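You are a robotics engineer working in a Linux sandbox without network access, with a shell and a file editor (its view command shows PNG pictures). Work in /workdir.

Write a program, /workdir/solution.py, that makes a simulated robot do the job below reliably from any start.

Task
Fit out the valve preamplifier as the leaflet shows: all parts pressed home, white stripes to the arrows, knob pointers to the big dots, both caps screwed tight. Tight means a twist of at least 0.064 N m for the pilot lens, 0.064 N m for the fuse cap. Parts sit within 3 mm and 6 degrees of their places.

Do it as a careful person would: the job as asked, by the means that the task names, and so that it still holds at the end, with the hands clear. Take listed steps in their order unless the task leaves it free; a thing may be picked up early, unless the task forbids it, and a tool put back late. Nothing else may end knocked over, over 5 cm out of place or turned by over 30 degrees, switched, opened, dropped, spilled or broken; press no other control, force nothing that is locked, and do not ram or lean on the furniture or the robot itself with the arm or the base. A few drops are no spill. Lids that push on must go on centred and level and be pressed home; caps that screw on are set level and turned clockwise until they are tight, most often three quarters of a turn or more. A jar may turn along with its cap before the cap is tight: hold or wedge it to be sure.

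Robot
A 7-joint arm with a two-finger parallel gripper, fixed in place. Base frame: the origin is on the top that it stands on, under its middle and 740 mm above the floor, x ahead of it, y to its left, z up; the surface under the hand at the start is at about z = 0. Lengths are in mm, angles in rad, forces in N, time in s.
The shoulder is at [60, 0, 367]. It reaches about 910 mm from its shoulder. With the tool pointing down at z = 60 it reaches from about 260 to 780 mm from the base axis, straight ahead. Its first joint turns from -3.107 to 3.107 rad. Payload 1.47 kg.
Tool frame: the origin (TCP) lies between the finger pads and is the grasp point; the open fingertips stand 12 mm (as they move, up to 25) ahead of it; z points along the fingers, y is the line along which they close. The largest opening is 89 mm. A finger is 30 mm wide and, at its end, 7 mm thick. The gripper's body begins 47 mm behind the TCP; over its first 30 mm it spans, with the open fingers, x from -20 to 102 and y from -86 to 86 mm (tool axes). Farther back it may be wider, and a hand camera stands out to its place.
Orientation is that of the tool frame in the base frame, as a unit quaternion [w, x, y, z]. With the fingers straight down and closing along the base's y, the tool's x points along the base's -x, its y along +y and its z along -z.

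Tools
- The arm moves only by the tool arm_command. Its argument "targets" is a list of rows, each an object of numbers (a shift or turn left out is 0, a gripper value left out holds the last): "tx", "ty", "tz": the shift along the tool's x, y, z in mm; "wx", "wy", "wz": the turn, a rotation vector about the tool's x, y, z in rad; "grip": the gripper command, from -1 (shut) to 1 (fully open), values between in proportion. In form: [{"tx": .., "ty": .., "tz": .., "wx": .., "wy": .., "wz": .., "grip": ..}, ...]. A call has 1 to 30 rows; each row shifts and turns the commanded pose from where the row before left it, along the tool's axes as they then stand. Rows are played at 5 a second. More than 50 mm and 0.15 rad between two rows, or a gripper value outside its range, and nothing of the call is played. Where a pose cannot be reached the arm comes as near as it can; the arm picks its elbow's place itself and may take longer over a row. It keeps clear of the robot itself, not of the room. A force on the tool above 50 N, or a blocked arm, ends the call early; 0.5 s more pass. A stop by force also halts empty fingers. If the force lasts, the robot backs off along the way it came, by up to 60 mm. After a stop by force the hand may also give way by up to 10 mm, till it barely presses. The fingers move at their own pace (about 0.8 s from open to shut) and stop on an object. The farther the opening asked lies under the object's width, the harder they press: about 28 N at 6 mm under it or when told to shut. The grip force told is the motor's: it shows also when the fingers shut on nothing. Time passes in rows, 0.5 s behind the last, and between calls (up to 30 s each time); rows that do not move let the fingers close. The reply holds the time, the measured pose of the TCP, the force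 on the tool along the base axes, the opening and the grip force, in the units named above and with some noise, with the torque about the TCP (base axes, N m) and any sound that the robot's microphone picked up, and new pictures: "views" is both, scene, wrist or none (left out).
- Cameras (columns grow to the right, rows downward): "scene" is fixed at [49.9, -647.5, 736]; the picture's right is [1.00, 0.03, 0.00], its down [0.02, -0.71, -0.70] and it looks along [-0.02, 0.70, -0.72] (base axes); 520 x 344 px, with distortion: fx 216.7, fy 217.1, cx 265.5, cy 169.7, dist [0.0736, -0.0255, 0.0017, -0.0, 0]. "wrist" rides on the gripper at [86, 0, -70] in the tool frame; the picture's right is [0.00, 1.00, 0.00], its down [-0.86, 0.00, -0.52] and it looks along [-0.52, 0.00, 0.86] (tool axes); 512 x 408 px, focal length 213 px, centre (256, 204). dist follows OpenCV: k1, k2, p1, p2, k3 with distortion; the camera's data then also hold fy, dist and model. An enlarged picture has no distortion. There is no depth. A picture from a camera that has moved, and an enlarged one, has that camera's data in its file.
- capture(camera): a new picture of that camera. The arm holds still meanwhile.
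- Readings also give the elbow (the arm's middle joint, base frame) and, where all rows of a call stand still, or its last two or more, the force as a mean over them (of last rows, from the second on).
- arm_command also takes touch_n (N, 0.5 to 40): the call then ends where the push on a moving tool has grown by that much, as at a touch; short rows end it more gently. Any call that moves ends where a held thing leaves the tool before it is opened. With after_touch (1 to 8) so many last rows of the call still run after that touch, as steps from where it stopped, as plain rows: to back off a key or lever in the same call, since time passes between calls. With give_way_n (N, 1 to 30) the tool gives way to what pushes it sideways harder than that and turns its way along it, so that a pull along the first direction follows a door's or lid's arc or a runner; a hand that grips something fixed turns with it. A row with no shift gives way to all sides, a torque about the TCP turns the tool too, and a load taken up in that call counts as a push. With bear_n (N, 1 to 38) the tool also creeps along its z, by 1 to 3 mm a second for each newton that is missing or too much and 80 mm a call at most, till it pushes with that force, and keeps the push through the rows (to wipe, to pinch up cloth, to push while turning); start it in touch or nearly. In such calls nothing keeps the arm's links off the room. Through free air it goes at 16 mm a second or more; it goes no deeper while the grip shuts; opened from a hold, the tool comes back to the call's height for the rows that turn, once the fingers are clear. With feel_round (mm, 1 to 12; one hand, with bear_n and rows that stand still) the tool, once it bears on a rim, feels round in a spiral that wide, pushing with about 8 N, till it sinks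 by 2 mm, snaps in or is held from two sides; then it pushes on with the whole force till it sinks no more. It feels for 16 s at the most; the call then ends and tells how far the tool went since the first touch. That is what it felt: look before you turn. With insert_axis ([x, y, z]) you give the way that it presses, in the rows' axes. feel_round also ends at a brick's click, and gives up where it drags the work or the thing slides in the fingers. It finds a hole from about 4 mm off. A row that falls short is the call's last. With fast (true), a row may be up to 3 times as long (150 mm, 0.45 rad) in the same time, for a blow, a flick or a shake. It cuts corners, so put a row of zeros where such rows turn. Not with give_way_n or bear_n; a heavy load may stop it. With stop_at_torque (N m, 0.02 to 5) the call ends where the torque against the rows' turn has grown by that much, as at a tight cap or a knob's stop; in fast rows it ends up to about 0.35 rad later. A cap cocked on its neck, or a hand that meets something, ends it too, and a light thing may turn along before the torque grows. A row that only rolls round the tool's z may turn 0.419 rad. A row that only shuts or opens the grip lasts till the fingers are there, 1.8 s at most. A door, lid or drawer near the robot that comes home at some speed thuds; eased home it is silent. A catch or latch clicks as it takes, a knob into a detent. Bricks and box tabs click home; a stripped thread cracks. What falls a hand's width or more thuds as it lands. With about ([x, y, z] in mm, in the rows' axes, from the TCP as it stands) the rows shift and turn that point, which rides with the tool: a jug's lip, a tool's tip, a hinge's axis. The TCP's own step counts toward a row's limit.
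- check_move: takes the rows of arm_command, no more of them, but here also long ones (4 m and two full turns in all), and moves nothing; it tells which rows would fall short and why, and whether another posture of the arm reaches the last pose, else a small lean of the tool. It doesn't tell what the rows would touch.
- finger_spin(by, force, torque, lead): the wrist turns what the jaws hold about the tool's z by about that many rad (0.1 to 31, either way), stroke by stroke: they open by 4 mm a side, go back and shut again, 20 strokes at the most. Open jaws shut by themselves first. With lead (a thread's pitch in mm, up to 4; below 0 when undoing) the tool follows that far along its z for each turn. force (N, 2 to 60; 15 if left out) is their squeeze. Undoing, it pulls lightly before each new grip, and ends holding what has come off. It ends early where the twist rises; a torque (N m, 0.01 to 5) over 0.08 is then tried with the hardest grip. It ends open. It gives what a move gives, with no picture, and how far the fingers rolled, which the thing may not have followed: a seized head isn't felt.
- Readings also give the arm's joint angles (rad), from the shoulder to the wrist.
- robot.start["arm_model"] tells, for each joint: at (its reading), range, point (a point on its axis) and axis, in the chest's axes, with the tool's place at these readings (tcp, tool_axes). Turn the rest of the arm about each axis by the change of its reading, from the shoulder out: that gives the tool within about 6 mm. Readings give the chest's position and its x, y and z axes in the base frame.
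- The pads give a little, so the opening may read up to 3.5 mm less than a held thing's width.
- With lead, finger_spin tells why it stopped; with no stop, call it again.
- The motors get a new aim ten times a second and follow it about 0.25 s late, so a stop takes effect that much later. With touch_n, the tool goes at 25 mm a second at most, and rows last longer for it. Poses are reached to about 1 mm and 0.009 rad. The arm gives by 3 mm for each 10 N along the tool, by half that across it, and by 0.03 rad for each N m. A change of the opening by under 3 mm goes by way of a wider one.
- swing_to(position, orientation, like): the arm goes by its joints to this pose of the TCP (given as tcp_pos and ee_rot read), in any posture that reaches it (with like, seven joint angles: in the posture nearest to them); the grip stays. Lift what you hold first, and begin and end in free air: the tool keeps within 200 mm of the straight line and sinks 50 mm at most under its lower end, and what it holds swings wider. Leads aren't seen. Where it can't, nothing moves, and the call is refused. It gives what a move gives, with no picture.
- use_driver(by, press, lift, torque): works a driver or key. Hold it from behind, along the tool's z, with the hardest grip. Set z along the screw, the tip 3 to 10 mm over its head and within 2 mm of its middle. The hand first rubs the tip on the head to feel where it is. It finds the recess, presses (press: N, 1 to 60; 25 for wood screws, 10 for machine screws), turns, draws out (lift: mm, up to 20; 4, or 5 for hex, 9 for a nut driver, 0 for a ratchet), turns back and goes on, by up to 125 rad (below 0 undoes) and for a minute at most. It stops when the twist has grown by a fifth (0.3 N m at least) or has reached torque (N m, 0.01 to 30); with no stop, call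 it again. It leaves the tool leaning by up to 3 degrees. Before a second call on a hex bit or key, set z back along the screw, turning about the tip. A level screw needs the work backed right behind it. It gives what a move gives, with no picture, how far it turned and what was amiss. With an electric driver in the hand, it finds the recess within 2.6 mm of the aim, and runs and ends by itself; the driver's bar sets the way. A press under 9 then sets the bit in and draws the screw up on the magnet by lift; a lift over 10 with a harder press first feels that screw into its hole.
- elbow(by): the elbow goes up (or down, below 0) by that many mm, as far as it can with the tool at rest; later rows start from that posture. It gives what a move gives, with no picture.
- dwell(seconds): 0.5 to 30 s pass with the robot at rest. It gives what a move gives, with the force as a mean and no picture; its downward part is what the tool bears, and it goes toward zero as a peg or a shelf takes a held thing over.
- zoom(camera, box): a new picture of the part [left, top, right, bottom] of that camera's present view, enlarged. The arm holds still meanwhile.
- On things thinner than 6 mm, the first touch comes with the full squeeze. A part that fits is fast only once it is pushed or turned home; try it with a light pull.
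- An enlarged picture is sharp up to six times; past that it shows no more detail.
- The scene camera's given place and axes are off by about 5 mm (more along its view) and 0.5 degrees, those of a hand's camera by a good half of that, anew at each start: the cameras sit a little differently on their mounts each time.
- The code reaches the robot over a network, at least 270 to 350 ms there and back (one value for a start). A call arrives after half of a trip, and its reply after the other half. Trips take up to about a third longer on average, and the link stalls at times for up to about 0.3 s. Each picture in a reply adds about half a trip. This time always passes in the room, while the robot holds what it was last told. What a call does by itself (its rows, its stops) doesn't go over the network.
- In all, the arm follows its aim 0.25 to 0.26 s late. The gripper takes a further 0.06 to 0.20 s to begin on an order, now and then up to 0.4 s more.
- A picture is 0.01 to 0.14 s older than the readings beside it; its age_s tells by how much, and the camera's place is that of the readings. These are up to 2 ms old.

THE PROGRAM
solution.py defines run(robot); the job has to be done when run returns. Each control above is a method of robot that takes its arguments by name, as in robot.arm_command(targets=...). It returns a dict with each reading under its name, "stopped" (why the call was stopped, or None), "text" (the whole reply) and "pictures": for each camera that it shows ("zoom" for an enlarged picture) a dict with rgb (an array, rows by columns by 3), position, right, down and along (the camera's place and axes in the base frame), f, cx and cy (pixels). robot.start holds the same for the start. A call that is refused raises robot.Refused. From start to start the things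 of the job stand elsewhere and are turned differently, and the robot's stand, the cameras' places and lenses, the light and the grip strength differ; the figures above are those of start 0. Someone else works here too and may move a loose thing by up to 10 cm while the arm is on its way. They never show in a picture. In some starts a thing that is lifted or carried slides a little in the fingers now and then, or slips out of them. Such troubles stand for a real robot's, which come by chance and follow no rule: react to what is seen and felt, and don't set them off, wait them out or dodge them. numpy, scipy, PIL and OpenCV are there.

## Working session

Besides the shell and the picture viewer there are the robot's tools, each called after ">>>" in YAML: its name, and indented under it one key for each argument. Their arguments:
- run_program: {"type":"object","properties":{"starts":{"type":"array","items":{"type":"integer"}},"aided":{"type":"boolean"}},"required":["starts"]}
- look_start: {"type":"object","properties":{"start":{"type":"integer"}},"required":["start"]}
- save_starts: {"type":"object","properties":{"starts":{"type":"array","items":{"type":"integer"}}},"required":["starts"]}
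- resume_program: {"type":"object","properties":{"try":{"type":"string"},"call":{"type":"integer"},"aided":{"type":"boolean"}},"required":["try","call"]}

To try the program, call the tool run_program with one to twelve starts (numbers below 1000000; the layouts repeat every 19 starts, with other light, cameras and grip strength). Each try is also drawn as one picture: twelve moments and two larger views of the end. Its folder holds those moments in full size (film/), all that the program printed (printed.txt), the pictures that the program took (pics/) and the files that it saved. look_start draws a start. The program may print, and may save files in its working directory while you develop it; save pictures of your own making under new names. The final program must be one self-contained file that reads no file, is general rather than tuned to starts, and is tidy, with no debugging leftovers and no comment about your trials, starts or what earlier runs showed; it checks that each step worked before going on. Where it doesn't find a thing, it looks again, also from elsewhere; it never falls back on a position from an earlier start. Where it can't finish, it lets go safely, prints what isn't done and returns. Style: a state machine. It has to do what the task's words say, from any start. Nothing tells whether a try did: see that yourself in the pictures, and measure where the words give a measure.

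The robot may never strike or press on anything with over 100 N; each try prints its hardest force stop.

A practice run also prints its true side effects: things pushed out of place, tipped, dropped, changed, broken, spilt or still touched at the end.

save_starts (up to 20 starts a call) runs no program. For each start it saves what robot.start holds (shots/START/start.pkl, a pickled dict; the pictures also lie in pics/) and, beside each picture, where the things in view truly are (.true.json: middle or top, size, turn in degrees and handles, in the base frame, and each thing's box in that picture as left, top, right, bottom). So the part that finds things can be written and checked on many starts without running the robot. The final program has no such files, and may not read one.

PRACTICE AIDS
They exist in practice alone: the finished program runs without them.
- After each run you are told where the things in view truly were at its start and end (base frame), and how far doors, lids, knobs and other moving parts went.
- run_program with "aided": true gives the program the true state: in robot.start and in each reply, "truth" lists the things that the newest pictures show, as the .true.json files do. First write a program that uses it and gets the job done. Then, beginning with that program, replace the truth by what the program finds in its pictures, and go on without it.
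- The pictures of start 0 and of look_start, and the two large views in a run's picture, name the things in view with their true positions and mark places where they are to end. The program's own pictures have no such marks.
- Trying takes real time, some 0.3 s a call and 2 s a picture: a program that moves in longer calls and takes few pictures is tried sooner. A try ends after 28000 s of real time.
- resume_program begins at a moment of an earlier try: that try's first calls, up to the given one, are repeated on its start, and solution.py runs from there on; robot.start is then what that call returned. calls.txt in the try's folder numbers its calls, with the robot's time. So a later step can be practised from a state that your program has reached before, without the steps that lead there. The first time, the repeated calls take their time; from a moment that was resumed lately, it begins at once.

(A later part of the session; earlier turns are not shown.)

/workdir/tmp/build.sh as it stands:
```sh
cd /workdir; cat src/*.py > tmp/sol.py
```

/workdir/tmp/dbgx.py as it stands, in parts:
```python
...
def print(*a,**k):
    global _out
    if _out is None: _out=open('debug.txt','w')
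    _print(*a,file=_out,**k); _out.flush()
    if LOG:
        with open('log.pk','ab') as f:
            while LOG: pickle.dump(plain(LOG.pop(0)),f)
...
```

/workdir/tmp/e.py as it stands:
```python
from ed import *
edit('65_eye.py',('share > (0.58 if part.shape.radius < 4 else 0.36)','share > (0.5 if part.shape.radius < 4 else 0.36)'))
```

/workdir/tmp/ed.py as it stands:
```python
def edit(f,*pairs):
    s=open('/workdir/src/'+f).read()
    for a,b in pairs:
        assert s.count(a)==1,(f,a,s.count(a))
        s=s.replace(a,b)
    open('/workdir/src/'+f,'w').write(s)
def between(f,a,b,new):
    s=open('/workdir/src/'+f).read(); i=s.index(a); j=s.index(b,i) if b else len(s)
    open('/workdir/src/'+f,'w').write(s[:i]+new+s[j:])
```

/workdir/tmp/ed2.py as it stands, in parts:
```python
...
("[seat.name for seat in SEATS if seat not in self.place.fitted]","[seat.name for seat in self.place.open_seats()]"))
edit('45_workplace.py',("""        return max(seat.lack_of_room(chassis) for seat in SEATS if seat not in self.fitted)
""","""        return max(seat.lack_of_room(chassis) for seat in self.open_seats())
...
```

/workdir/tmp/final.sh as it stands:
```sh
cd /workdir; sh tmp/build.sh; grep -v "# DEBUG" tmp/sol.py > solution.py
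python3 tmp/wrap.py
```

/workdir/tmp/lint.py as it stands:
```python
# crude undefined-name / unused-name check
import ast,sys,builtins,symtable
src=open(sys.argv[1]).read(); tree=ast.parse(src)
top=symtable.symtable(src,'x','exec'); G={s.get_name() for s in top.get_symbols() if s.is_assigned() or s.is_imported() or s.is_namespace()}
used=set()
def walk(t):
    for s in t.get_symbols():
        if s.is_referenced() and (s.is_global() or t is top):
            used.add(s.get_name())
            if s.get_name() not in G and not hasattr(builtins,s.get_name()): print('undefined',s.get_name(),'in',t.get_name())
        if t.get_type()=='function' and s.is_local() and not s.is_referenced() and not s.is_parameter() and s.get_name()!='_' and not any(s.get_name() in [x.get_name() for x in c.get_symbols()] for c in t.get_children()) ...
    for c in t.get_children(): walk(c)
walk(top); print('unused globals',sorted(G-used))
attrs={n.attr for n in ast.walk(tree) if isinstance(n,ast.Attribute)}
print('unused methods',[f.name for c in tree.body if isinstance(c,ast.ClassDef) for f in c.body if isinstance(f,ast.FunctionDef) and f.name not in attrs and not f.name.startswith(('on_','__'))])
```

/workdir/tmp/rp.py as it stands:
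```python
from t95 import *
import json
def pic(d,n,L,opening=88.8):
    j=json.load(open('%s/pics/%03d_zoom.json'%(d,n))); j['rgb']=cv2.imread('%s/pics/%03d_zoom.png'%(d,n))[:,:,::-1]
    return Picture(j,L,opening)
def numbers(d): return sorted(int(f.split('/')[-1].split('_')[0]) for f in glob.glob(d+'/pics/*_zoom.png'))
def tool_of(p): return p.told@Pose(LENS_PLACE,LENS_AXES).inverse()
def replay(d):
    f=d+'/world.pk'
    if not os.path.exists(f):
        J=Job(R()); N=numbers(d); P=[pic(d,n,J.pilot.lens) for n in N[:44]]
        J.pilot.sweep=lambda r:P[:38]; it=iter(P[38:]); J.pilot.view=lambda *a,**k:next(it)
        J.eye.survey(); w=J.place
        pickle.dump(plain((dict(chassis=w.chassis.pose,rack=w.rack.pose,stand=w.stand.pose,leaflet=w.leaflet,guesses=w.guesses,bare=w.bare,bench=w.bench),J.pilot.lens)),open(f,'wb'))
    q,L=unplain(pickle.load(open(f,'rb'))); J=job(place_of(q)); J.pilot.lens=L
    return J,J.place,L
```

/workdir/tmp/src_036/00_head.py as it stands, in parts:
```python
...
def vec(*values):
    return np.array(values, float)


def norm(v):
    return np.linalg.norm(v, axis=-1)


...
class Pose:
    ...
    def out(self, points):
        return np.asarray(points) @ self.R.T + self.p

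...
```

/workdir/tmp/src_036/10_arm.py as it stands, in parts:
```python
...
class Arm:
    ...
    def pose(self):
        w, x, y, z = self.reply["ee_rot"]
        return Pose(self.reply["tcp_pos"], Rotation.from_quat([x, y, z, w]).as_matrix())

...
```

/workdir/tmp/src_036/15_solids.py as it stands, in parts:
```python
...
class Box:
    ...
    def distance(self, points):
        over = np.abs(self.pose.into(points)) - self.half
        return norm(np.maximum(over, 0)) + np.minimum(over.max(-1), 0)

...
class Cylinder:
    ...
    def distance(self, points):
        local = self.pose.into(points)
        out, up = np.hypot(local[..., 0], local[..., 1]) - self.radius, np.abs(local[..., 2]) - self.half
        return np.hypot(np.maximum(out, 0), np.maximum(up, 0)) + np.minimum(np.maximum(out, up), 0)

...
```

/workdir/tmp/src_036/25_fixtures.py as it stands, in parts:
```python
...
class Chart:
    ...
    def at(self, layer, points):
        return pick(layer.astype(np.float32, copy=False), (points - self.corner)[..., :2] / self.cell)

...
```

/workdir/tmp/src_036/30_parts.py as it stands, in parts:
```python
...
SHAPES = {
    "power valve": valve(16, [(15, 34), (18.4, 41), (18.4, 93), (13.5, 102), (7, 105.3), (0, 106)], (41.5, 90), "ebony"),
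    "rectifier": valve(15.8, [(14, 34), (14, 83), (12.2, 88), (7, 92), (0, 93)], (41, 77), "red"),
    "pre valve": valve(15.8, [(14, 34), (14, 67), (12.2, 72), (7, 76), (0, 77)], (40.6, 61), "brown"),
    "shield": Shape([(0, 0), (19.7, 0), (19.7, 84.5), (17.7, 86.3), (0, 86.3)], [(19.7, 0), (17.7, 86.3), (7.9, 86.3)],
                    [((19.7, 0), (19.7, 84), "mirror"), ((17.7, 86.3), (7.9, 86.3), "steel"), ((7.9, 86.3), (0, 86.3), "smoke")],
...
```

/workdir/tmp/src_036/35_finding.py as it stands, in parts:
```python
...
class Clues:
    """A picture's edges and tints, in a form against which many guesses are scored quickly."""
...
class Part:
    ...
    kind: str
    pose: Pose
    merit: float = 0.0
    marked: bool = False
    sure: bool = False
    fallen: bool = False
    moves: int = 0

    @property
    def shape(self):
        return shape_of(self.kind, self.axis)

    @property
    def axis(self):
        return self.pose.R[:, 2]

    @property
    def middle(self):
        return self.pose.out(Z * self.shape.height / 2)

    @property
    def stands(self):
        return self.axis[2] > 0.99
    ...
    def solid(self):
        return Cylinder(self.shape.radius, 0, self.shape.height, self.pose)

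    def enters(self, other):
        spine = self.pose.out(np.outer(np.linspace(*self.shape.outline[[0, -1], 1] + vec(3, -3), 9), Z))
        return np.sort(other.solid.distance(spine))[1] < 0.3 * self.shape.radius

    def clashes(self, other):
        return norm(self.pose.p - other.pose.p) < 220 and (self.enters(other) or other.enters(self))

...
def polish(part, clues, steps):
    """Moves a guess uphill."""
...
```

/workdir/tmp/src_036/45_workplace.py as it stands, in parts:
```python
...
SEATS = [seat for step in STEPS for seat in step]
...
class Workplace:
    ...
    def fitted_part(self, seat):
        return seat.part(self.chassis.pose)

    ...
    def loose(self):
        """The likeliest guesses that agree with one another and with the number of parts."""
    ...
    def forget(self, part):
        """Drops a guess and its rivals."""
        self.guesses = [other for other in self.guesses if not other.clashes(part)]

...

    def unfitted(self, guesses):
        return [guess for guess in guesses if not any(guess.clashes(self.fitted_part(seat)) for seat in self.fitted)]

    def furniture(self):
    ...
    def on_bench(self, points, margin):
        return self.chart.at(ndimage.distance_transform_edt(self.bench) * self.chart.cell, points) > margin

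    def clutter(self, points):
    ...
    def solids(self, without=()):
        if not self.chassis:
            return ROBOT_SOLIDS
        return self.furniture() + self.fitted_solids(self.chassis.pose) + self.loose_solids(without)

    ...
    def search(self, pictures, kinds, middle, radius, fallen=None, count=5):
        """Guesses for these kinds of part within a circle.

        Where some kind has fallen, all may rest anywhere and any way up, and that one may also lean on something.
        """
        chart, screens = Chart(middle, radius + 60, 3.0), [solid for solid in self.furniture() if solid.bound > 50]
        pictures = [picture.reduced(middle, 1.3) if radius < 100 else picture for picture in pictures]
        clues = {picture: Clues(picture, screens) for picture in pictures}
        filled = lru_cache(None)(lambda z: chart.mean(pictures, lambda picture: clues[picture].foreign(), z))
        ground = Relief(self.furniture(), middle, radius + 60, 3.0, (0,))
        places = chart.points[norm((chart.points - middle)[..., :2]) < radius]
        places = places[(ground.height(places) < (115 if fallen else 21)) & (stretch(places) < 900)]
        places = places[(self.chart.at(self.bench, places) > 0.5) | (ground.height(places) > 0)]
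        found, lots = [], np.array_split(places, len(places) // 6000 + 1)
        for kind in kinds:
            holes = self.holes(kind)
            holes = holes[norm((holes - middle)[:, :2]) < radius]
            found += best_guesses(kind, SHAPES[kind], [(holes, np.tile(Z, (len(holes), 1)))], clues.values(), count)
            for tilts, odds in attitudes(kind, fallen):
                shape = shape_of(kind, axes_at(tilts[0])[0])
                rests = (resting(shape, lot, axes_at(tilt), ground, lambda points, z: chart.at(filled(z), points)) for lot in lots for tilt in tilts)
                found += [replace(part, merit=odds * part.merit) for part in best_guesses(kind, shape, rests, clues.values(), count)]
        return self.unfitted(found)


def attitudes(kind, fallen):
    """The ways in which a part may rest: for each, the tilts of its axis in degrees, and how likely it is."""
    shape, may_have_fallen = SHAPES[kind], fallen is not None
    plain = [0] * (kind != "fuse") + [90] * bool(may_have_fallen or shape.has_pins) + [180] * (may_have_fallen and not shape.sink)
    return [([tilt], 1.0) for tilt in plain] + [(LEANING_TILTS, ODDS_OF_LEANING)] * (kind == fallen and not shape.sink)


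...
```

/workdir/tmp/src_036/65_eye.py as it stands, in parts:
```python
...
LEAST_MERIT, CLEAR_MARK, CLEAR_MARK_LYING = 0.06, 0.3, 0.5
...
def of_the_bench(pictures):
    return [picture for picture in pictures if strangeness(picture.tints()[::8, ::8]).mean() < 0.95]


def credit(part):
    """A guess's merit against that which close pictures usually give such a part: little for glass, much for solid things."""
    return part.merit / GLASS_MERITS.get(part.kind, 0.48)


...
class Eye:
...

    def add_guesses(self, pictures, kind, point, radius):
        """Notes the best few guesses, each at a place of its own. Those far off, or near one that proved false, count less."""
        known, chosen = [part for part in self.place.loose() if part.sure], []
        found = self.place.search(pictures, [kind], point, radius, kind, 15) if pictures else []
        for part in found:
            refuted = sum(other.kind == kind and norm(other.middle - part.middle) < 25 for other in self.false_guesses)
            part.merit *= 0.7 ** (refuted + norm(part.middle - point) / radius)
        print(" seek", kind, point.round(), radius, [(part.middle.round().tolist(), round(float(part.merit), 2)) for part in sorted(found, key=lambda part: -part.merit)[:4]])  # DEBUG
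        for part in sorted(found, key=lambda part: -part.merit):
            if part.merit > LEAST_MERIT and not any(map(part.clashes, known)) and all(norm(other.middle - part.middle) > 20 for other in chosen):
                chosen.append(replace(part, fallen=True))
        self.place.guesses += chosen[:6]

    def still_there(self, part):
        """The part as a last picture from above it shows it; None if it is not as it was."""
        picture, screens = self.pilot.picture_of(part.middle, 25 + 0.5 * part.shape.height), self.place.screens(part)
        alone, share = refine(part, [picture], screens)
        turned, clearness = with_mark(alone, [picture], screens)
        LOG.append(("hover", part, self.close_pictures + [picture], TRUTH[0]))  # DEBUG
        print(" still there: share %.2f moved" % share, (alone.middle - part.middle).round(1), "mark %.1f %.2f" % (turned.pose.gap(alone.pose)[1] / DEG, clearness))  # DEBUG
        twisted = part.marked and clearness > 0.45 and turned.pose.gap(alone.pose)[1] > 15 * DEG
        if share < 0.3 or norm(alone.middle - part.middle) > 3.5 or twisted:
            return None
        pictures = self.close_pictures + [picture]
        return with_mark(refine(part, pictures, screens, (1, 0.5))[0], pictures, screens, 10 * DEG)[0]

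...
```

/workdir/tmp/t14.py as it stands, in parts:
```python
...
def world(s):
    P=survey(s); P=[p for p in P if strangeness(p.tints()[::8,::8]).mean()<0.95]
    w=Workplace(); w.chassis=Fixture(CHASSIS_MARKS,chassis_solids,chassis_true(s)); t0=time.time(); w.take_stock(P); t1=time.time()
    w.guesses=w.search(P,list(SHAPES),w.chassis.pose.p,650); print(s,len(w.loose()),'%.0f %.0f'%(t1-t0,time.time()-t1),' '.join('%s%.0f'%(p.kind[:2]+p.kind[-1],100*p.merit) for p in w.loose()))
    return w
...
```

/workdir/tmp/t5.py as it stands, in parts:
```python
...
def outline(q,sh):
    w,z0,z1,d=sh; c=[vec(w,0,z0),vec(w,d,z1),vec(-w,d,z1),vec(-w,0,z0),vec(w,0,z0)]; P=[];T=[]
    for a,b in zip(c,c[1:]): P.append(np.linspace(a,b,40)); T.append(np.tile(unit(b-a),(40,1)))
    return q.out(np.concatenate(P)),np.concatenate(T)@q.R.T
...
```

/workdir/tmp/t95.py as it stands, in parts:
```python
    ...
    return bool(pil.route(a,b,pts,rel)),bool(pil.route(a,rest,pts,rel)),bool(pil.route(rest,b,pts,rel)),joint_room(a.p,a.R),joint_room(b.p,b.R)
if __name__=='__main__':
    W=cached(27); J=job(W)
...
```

```bash
cd /workdir/tmp; cat > /tmp/e1.py <<'E'
from ed import *
edit('45_workplace.py',
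('''    def unfitted(self, guesses):
        return [guess for guess in guesses if not any(guess.clashes(self.fitted_part(seat)) for seat in self.fitted)]
''','''    def has_room_for(self, guess):
        """Whether a guess keeps out of the chassis and of the parts that are fitted."""
        clear = self.chassis.solids[0].distance(guess.spine).min() > 0
        return clear and not any(guess.clashes(self.fitted_part(seat)) for seat in self.fitted)
'''),
('        return self.unfitted(found)\n','        return list(filter(self.has_room_for, found))\n'),
('''        return self.chart.at(ndimage.distance_transform_edt(self.bench) * self.chart.cell, points) > margin
''','''        depth = ndimage.distance_transform_edt(self.bench) - ndimage.distance_transform_edt(~self.bench)
        return self.chart.at(depth * self.chart.cell, points) > margin
'''),
('(self.chart.at(self.bench, places) > 0.5)','self.on_bench(places, -100 if fallen else -40)'),
('''    shape, may_have_fallen = SHAPES[kind], fallen is not None
''','''    shape = SHAPES[kind]
    may_have_fallen = kind == fallen if shape.sink else fallen is not None
'''),
('''        Where some kind has fallen, all may rest anywhere and any way up, and that one may also lean on something.
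''','''        Where some kind has fallen, it and all stout ones may rest anywhere and any way up, and it may lean on something.
'''))
edit('35_finding.py',
('''    def enters(self, other):
        spine = self.pose.out(np.outer(np.linspace(*self.shape.outline[[0, -1], 1] + vec(3, -3), 9), Z))
        return np.sort(other.solid.distance(spine))[1] < 0.3 * self.shape.radius
''','''    @property
    def spine(self):
        return self.pose.out(np.outer(np.linspace(*self.shape.outline[[0, -1], 1] + vec(3, -3), 9), Z))

    def enters(self, other):
        return np.sort(other.solid.distance(self.spine))[1] < 0.3 * self.shape.radius
'''))
between('65_eye.py','    def add_guesses(','    def still_there','''    def add_guesses(self, pictures, kind, point, radius):
        """Notes the best few guesses, each at a place of its own. Those far off, or near one that proved false, count less.

        A guess takes the place of another part only if the pictures bear it out much better.
        """
        def odds(part):
            refuted = sum(other.kind == kind and norm(other.middle - part.middle) < 25 for other in self.false_guesses)
            return 0.7 ** (refuted + norm(part.middle - point) / radius)

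        place, chosen = self.place, []
        found = place.search(pictures, [kind], point, radius, kind, 15) if pictures else []
        clues = [Clues(picture, place.chassis.solids[:1]) for picture in pictures]
        print(" seek", kind, point.round(), radius, [(part.middle.round().tolist(), round(float(part.merit * odds(part)), 2)) for part in sorted(found, key=lambda part: -part.merit * odds(part))[:4]])  # DEBUG
        for part in sorted(found, key=lambda part: -part.merit * odds(part)):
            if len(chosen) == 6 or part.merit * odds(part) < LEAST_MERIT:
                break
            rivals = [credit(polish(other, clues, (1.5, 0.75))) for other in place.loose() if other.clashes(part)]
            print("   cand", part.middle.round(), part.axis.round(1), "%.2f" % credit(part), np.round(rivals, 2))  # DEBUG
            if all(credit(part) > max(1.4 * rival, 0.4) for rival in rivals) and all(norm(other.middle - part.middle) > 20 for other in chosen):
                place.forget(part)
                chosen.append(replace(part, merit=part.merit * odds(part), fallen=True))
        place.guesses += chosen

''')
E
python3 /tmp/e1.py 2>&1 || PYTHONPATH=. python3 /tmp/e1.py; cd ..; grep -n "unfitted" src/*.py; grep -n "def chassis_solids" -A14 src/*.py; grep -n "def pick" -A10 src/*.py; grep -n "seek\|DROP\|drop" runs/036_start19/debug.txt | cut -c1-260 | head -40
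```

```text
Traceback (most recent call last):
  File "/tmp/e1.py", line 1, in <module>
    from ed import *
ModuleNotFoundError: No module named 'ed'
src/25_fixtures.py:46:def chassis_solids(pose):
src/25_fixtures.py-47-    def post(place, radius, top):
src/25_fixtures.py-48-        return Cylinder(radius, DECK, top, pose @ Pose((*place, 0)))
src/25_fixtures.py-49-
src/25_fixtures.py-50-    return ([Box((-165, -100, 0), (165, 100, DECK), pose), Box((62, 36, DECK), (162, 98, 111), pose),
src/25_fixtures.py-51-             post(LAMP, 9, 69), post(FUSE_HOLDER, 8, 75)]
src/25_fixtures.py-52-            + [post(place, 17.4, SOCKET_TOP) for place in SOCKETS] + [post(place, 3, 70) for place in SHAFTS])
src/25_fixtures.py-53-
src/25_fixtures.py-54-
src/25_fixtures.py-55-def leaflet_solids(pose):
src/25_fixtures.py-56-    """The leaflet, its stand and the wall behind them."""
src/25_fixtures.py-57-    cuts, sloping = (-3, 12, 30, 55, 85, 120, 160, 205, 255, 310), pose @ Pose(R=turn(X * LEAFLET_SLOPE))
src/25_fixtures.py-58-    return ([Box((-219, low, -8), (219, high, 3), sloping) for low, high in zip(cuts, cuts[1:])]
src/25_fixtures.py-59-            + [Box((-213, 60, 0), (213, 200, 100), pose), Box((-213, 115, 0), (213, 200, 200), pose),
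src/25_fixtures.py-60-               Box((-2000, 195, 0), (2000, 400, 1500), pose)])
src/20_vision.py:31:def pick(image, pixels):
src/20_vision.py-32-    """The image's values at these pixel places."""
src/20_vision.py-33-    flat = np.clip(pixels.reshape(-1, 2), -9, 30000).astype(np.float32)
src/20_vision.py-34-    count = len(flat)
src/20_vision.py-35-    flat = np.concatenate([flat, np.zeros((1024 - count % 1024, 2), np.float32)]).reshape(-1, 1024, 2)
src/20_vision.py-36-    values = cv2.remap(image, flat, None, cv2.INTER_LINEAR, borderMode=cv2.BORDER_REPLICATE)
src/20_vision.py-37-    return values.reshape((-1,) + image.shape[2:])[:count].reshape(pixels.shape[:-1] + image.shape[2:])
src/20_vision.py-38-
src/20_vision.py-39-
src/20_vision.py-40-def blurred(image, sigma):
src/20_vision.py-41-    return cv2.GaussianBlur(image, (0, 0), sigma)
53:DROP power valve [ 438. -190.  255.] 17 29
54:carry: dropped
57: seek power valve [ 438. -190.   20.] 200 [([310.0, -191.0, 18.0], 0.23), ([312.0, -190.0, 21.0], 0.17), ([311.0, -282.0, 53.0], 0.15), ([295.0, -288.0, 52.0], 0.14)]
64: seek power valve [436. 162.  -0.] 700 [([310.0, -191.0, 18.0], 0.3), ([574.0, -29.0, 53.0], 0.23), ([646.0, 69.0, 52.0], 0.22), ([584.0, -35.0, 49.0], 0.22)]
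73:DROP rectifier [515. 107. 187.] 10 25
74:carry: dropped
77: seek rectifier [515. 107.  20.] 200 [([527.0, 138.0, 72.0], 0.2), ([367.0, 112.0, 43.0], 0.16), ([382.0, 98.0, 38.0], 0.15), ([414.0, 66.0, 38.0], 0.13)]
95:DROP pre valve [659. 191. 132.] 9 26
96:carry: dropped
100: seek pre valve [659. 191.  20.] 200 [([673.0, 167.0, 58.0], 0.4), ([673.0, 167.0, 62.0], 0.24), ([674.0, 166.0, 42.0], 0.17), ([673.0, 163.0, 38.0], 0.16)]
134:DROP pre valve [452. 497.  61.] 8 9
135:carry: dropped
138: seek pre valve [452. 497.  20.] 200 [([460.0, 505.0, 14.0], 0.23), ([460.0, 504.0, 17.0], 0.18), ([448.0, 503.0, 35.0], 0.09), ([447.0, 506.0, 33.0], 0.08)]
164:DROP shield [524.  64. 296.] 4 11
165:carry: dropped
168: seek shield [524.  64.  20.] 200 [([564.0, -42.0, 19.0], 0.32), ([563.0, -42.0, 19.0], 0.28), ([563.0, -42.0, 25.0], 0.23), ([562.0, -41.0, 26.0], 0.21)]
193:DROP input transformer [758. 294. 365.] 7 29
194:carry: dropped
198: seek input transformer [758. 294.  20.] 200 [([783.0, 363.0, 17.0], 0.26), ([780.0, 360.0, 21.0], 0.19), ([771.0, 346.0, 31.0], 0.1), ([793.0, 376.0, 30.0], 0.09)]
237:DROP output transformer [338. 245. 168.] 12 14
238:carry: dropped
241: seek output transformer [338. 245.  20.] 200 [([386.0, 252.0, 73.0], 0.17), ([410.0, 262.0, 72.0], 0.13), ([384.0, 252.0, 76.0], 0.11), ([316.0, 253.0, 33.0], 0.11)]
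```

```bash
cd /workdir; sh tmp/build.sh; grep -n zoom runs/036_start19/calls.txt | sed -n '1,2p;44,60p' | cut -c1-150; for s in 25 31; do grep -n "seek\|DROP\|^==" runs/036_start$s/debug.txt | cut -c1-220 | tail -9; done
```

```text
5:5 15.4 s zoom
6:6 15.9 s zoom
82:82 134.7 s zoom
85:85 139.3 s zoom
88:88 144.5 s zoom
91:91 148.4 s zoom
94:94 151.4 s zoom
97:97 154.9 s zoom
102:102 185.4 s zoom
105:105 190.0 s zoom
108:108 207.8 s zoom
115:115 217.7 s zoom
120:120 230.0 s zoom
130:130 241.7 s zoom
135:135 251.9 s zoom
138:138 259.1 s zoom
141:141 262.4 s zoom
144:144 268.1 s zoom
147:147 274.8 s zoom
155: seek input transformer [342. 393.  20.] 200 [([455.0, 380.0, 23.0], 0.16), ([425.0, 314.0, 38.0], 0.15), ([453.0, 380.0, 21.0], 0.13), ([365.0, 299.0, 22.0], 0.1)]
156:== input transformer t 1083
165:== input transformer t 1160
175:== output transformer t 1214
181:DROP output transformer [183. 499. 226.] 4 22
186: seek output transformer [183. 499.  20.] 200 [([77.0, 617.0, 18.0], 0.28), ([82.0, 613.0, 24.0], 0.19), ([67.0, 631.0, 26.0], 0.13), ([65.0, 628.0, 14.0], 0.1)]
187:== output transformer t 1273
195:== output transformer t 1332
204:== output transformer t 1410
212:== input transformer t 1398
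214:== input transformer t 1405
216: seek input transformer [276. 190.  -0.] 700 [([366.0, 77.0, 17.0], 0.12), ([285.0, 338.0, 34.0], 0.12), ([362.0, 52.0, 17.0], 0.12), ([533.0, 2.0, 66.0], 0.11)]
217:== input transformer t 1482
220:== input transformer t 1525
223:== input transformer t 1540
225:== input transformer t 1550
227:== input transformer t 1561
229:== input transformer t 1572
```

```bash
cd /workdir; grep -n " 700 " runs/036_start{19,25,31}/debug.txt | cut -c1-200; cat > tmp/v3.py <<'E'
from rp import *
import resource
def sweeps(d):
    N=numbers(d); S=set(N); pairs=[n for n in N if n+1 in S]; groups=[]
    for n in pairs:
        if groups and n-groups[-1][-1]<14: groups[-1]+=[n,n+1]
        else: groups.append([n,n+1])
    return [g for g in groups if len(g)>20]
if __name__=='__main__':
  s,kind,k,nf=int(sys.argv[1]),sys.argv[2],int(sys.argv[3]),int(sys.argv[4])
  d='runs/036_start%d'%s; J,W,L=replay(d); sol.print=print; G=sweeps(d); print([(g[0],len(g)) for g in G])
  W.guesses=[p for p in W.loose() if p.kind!=kind]; W.fitted=SEATS[:nf]
  P=[pic(d,n,L) for n in G[k]]; t=time.time()
  J.eye.add_guesses(of_the_bench(P),kind,W.chassis.pose.p,700); print(time.time()-t,resource.getrusage(0).ru_maxrss)
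  print([(p.middle.round(),round(p.merit,2)) for p in W.loose() if p.kind==kind])
E
export OMP_NUM_THREADS=1; (python3 tmp/v3.py 19 "power valve" 1 1 > /tmp/o1 2>&1 & python3 tmp/v3.py 31 "input transformer" 1 9 >/tmp/o2 2>&1; wait); cat /tmp/o1 /tmp/o2
```

```text
runs/036_start19/debug.txt:64: seek power valve [436. 162.  -0.] 700 [([310.0, -191.0, 18.0], 0.3), ([574.0, -29.0, 53.0], 0.23), ([646.0, 69.0, 52.0], 0.22), ([584.0, -35.0, 49.0], 0.22)]
runs/036_start25/debug.txt:27: seek power valve [208. 288.  -0.] 700 [([128.0, 434.0, 53.0], 0.3), ([272.0, 434.0, 53.0], 0.29), ([123.0, 434.0, 51.0], 0.24), ([422.0, 149.0, 53.0], 0.23)]
runs/036_start31/debug.txt:216: seek input transformer [276. 190.  -0.] 700 [([366.0, 77.0, 17.0], 0.12), ([285.0, 338.0, 34.0], 0.12), ([362.0, 52.0, 17.0], 0.12), ([533.0, 2.0, 66.0], 0.11)]
[(7, 36), (298, 38)]
 seek power valve [436. 162.  -0.] 700 [([310.0, -191.0, 18.0], 0.3), ([574.0, -29.0, 53.0], 0.23), ([646.0, 69.0, 52.0], 0.22), ([584.0, -35.0, 49.0], 0.22)]
   cand [ 310. -191.   18.] [ 0.6 -0.8 -0. ] 1.14 [0.03]
   cand [574. -29.  53.] [ 0.  0. -1.] 0.82 [1.26]
   cand [646.  69.  52.] [-0.3 -0.1  1. ] 0.79 [1.17]
   cand [584. -35.  49.] [ 0.2 -0.2 -1. ] 0.78 [1.26]
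   cand [646.  68.  53.] [0. 0. 1.] 0.77 [1.17]
   cand [ 311. -192.   21.] [ 0.6 -0.8  0.2] 0.82 []
   cand [ 308. -283.   53.] [ 0.  0. -1.] 0.83 [1.34]
   cand [706. 407.  39.] [-0.7 -0.3  0.7] 0.79 [0.84]
   cand [778. 368.  35.] [ 0.8  0.4 -0.5] 0.69 [0.77]
   cand [707. 414.  51.] [ 0.4 -0.1 -0.9] 0.68 [0.84]
   cand [655.  70.  53.] [ 0.  0. -1.] 0.59 [1.17]
   cand [658. -72. 157.] [-0.3  0.3  0.9] 0.57 []
   cand [735. 423.  18.] [ 0.8  0.6 -0.1] 0.58 [0.84]
   cand [ 304. -286.   53.] [0. 0. 1.] 0.60 [1.34]
   cand [808. 381.  17.] [ 0.7  0.7 -0.1] 0.57 [0.77]
   cand [711.  90.  50.] [-0.4  0.1  0.9] 0.53 [0.96]
   cand [ 319. -205.   18.] [-0.6  0.8 -0. ] 0.53 []
   cand [751. 437.  19.] [-0.8 -0.6  0.1] 0.53 [0.84]
   cand [315. 185. 126.] [-0.8  0.7 -0.1] 0.46 []
   cand [312. 195. 129.] [ 0.7 -0.7 -0. ] 0.46 []
   cand [ 320. -276.   49.] [ 0.3  0.2 -0.9] 0.52 [1.34]
   cand [ 412. -121.   53.] [ 0.  0. -1.] 0.46 [1.33]
   cand [791. 365.  19.] [ 0.7  0.7 -0.1] 0.48 [0.77]
   cand [568. -27.  53.] [0. 0. 1.] 0.44 [1.26]
   cand [712.  90.  53.] [0. 0. 1.] 0.45 [0.96]
   cand [805. 381.  15.] [-0.7 -0.7  0.1] 0.48 [0.77]
   cand [676. -22.  81.] [0. 0. 1.] 0.43 []
   cand [759.  19. 124.] [-0.4 -0.9 -0.1] 0.45 []
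   cand [671. -73. 127.] [-0.7 -0.7  0. ] 0.41 []
119.22905492782593 267748
[(array([ 310., -191.,   18.]), 0.3)]
[(8, 36), (838, 38)]
 seek input transformer [276. 190.  -0.] 700 [([434.0, 720.0, 19.0], 0.18), ([431.0, 716.0, 24.0], 0.15), ([407.0, 709.0, 37.0], 0.12), ([450.0, 707.0, 27.0], 0.12)]
   cand [434. 720.  19.] [ 1.  -0.1 -0.1] 0.50 []
   cand [431. 716.  24.] [ 1.  -0.1 -0.2] 0.43 []
   cand [407. 709.  37.] [ 0.6  0.5 -0.7] 0.34 []
   cand [450. 707.  27.] [-0.6 -0.5  0.6] 0.34 []
   cand [435. 719.  20.] [ 0.5 -0.7  0.5] 0.31 []
   cand [283.  63. 104.] [ 0.  0. -1.] 0.22 []
   cand [425. 224.  35.] [ 0.  0. -1.] 0.21 []
   cand [413.  41.  35.] [ 0.  0. -1.] 0.21 [1.18]
   cand [426. 219.  35.] [0. 0. 1.] 0.20 []
   cand [ 475. -223.   36.] [-0.  -0.3 -1. ] 0.22 [1.37]
   cand [509.  79.  54.] [-1.   0.  -0.2] 0.19 []
165.57480597496033 286936
[(array([434., 720.,  19.]), 0.18)]
```

```bash
cd /workdir; cat > tmp/v4.py <<'E'
from rp import *
for d in sys.argv[1:]:
    d='runs/'+d; J,W,L=replay(d); old=W.loose(); os.rename(d+'/world.pk',d+'/world_old.pk')
    t=time.time(); J,W,L=replay(d); new=W.loose()
    f=lambda A,B:[(p.kind,p.middle.round(),round(float(p.merit),2)) for p in A if not any(q.kind==p.kind and norm(q.middle-p.middle)<6 for q in B)]
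    print(d,len(old),len(new),'gone',f(old,new),'new',f(new,old),round(time.time()-t),flush=True)
E
export OMP_NUM_THREADS=1; (python3 tmp/v4.py 036_start25 035_start323 035_start329 035_start331 > /tmp/o1 2>&1 & python3 tmp/v4.py 036_start31 035_start325 035_start330 035_start332 >/tmp/o2 2>&1; wait); cat /tmp/o1 /tmp/o2
```

```text
runs/036_start25 18 19 gone [] new [('power valve', array([370., 734.,  17.]), 0.23)] 40
runs/035_start323 19 19 gone [] new [] 30
runs/035_start329 19 19 gone [] new [] 35
runs/035_start331 19 19 gone [] new [] 40
runs/036_start31 19 19 gone [] new [] 44
runs/035_start325 19 19 gone [] new [] 32
runs/035_start330 19 19 gone [] new [] 36
runs/035_start332 19 19 gone [] new [] 34
```

```bash
cd /workdir; sh tmp/final.sh; python3 tmp/lint.py solution.py | grep -v "unused local"; grep -c DEBUG solution.py; wc solution.py; python3 -c "import solution"; cp solution.py tmp/final_037.py; rm -rf tmp/src_037; cp -r src tmp/src_037
df -h . | tail -1
```

```text
unused globals ['TO_BIG_DOT', 'run']
unused methods []
0
  2690  16162 134711 solution.py
/dev/vda        252G  7.4G   74G  10% /
```

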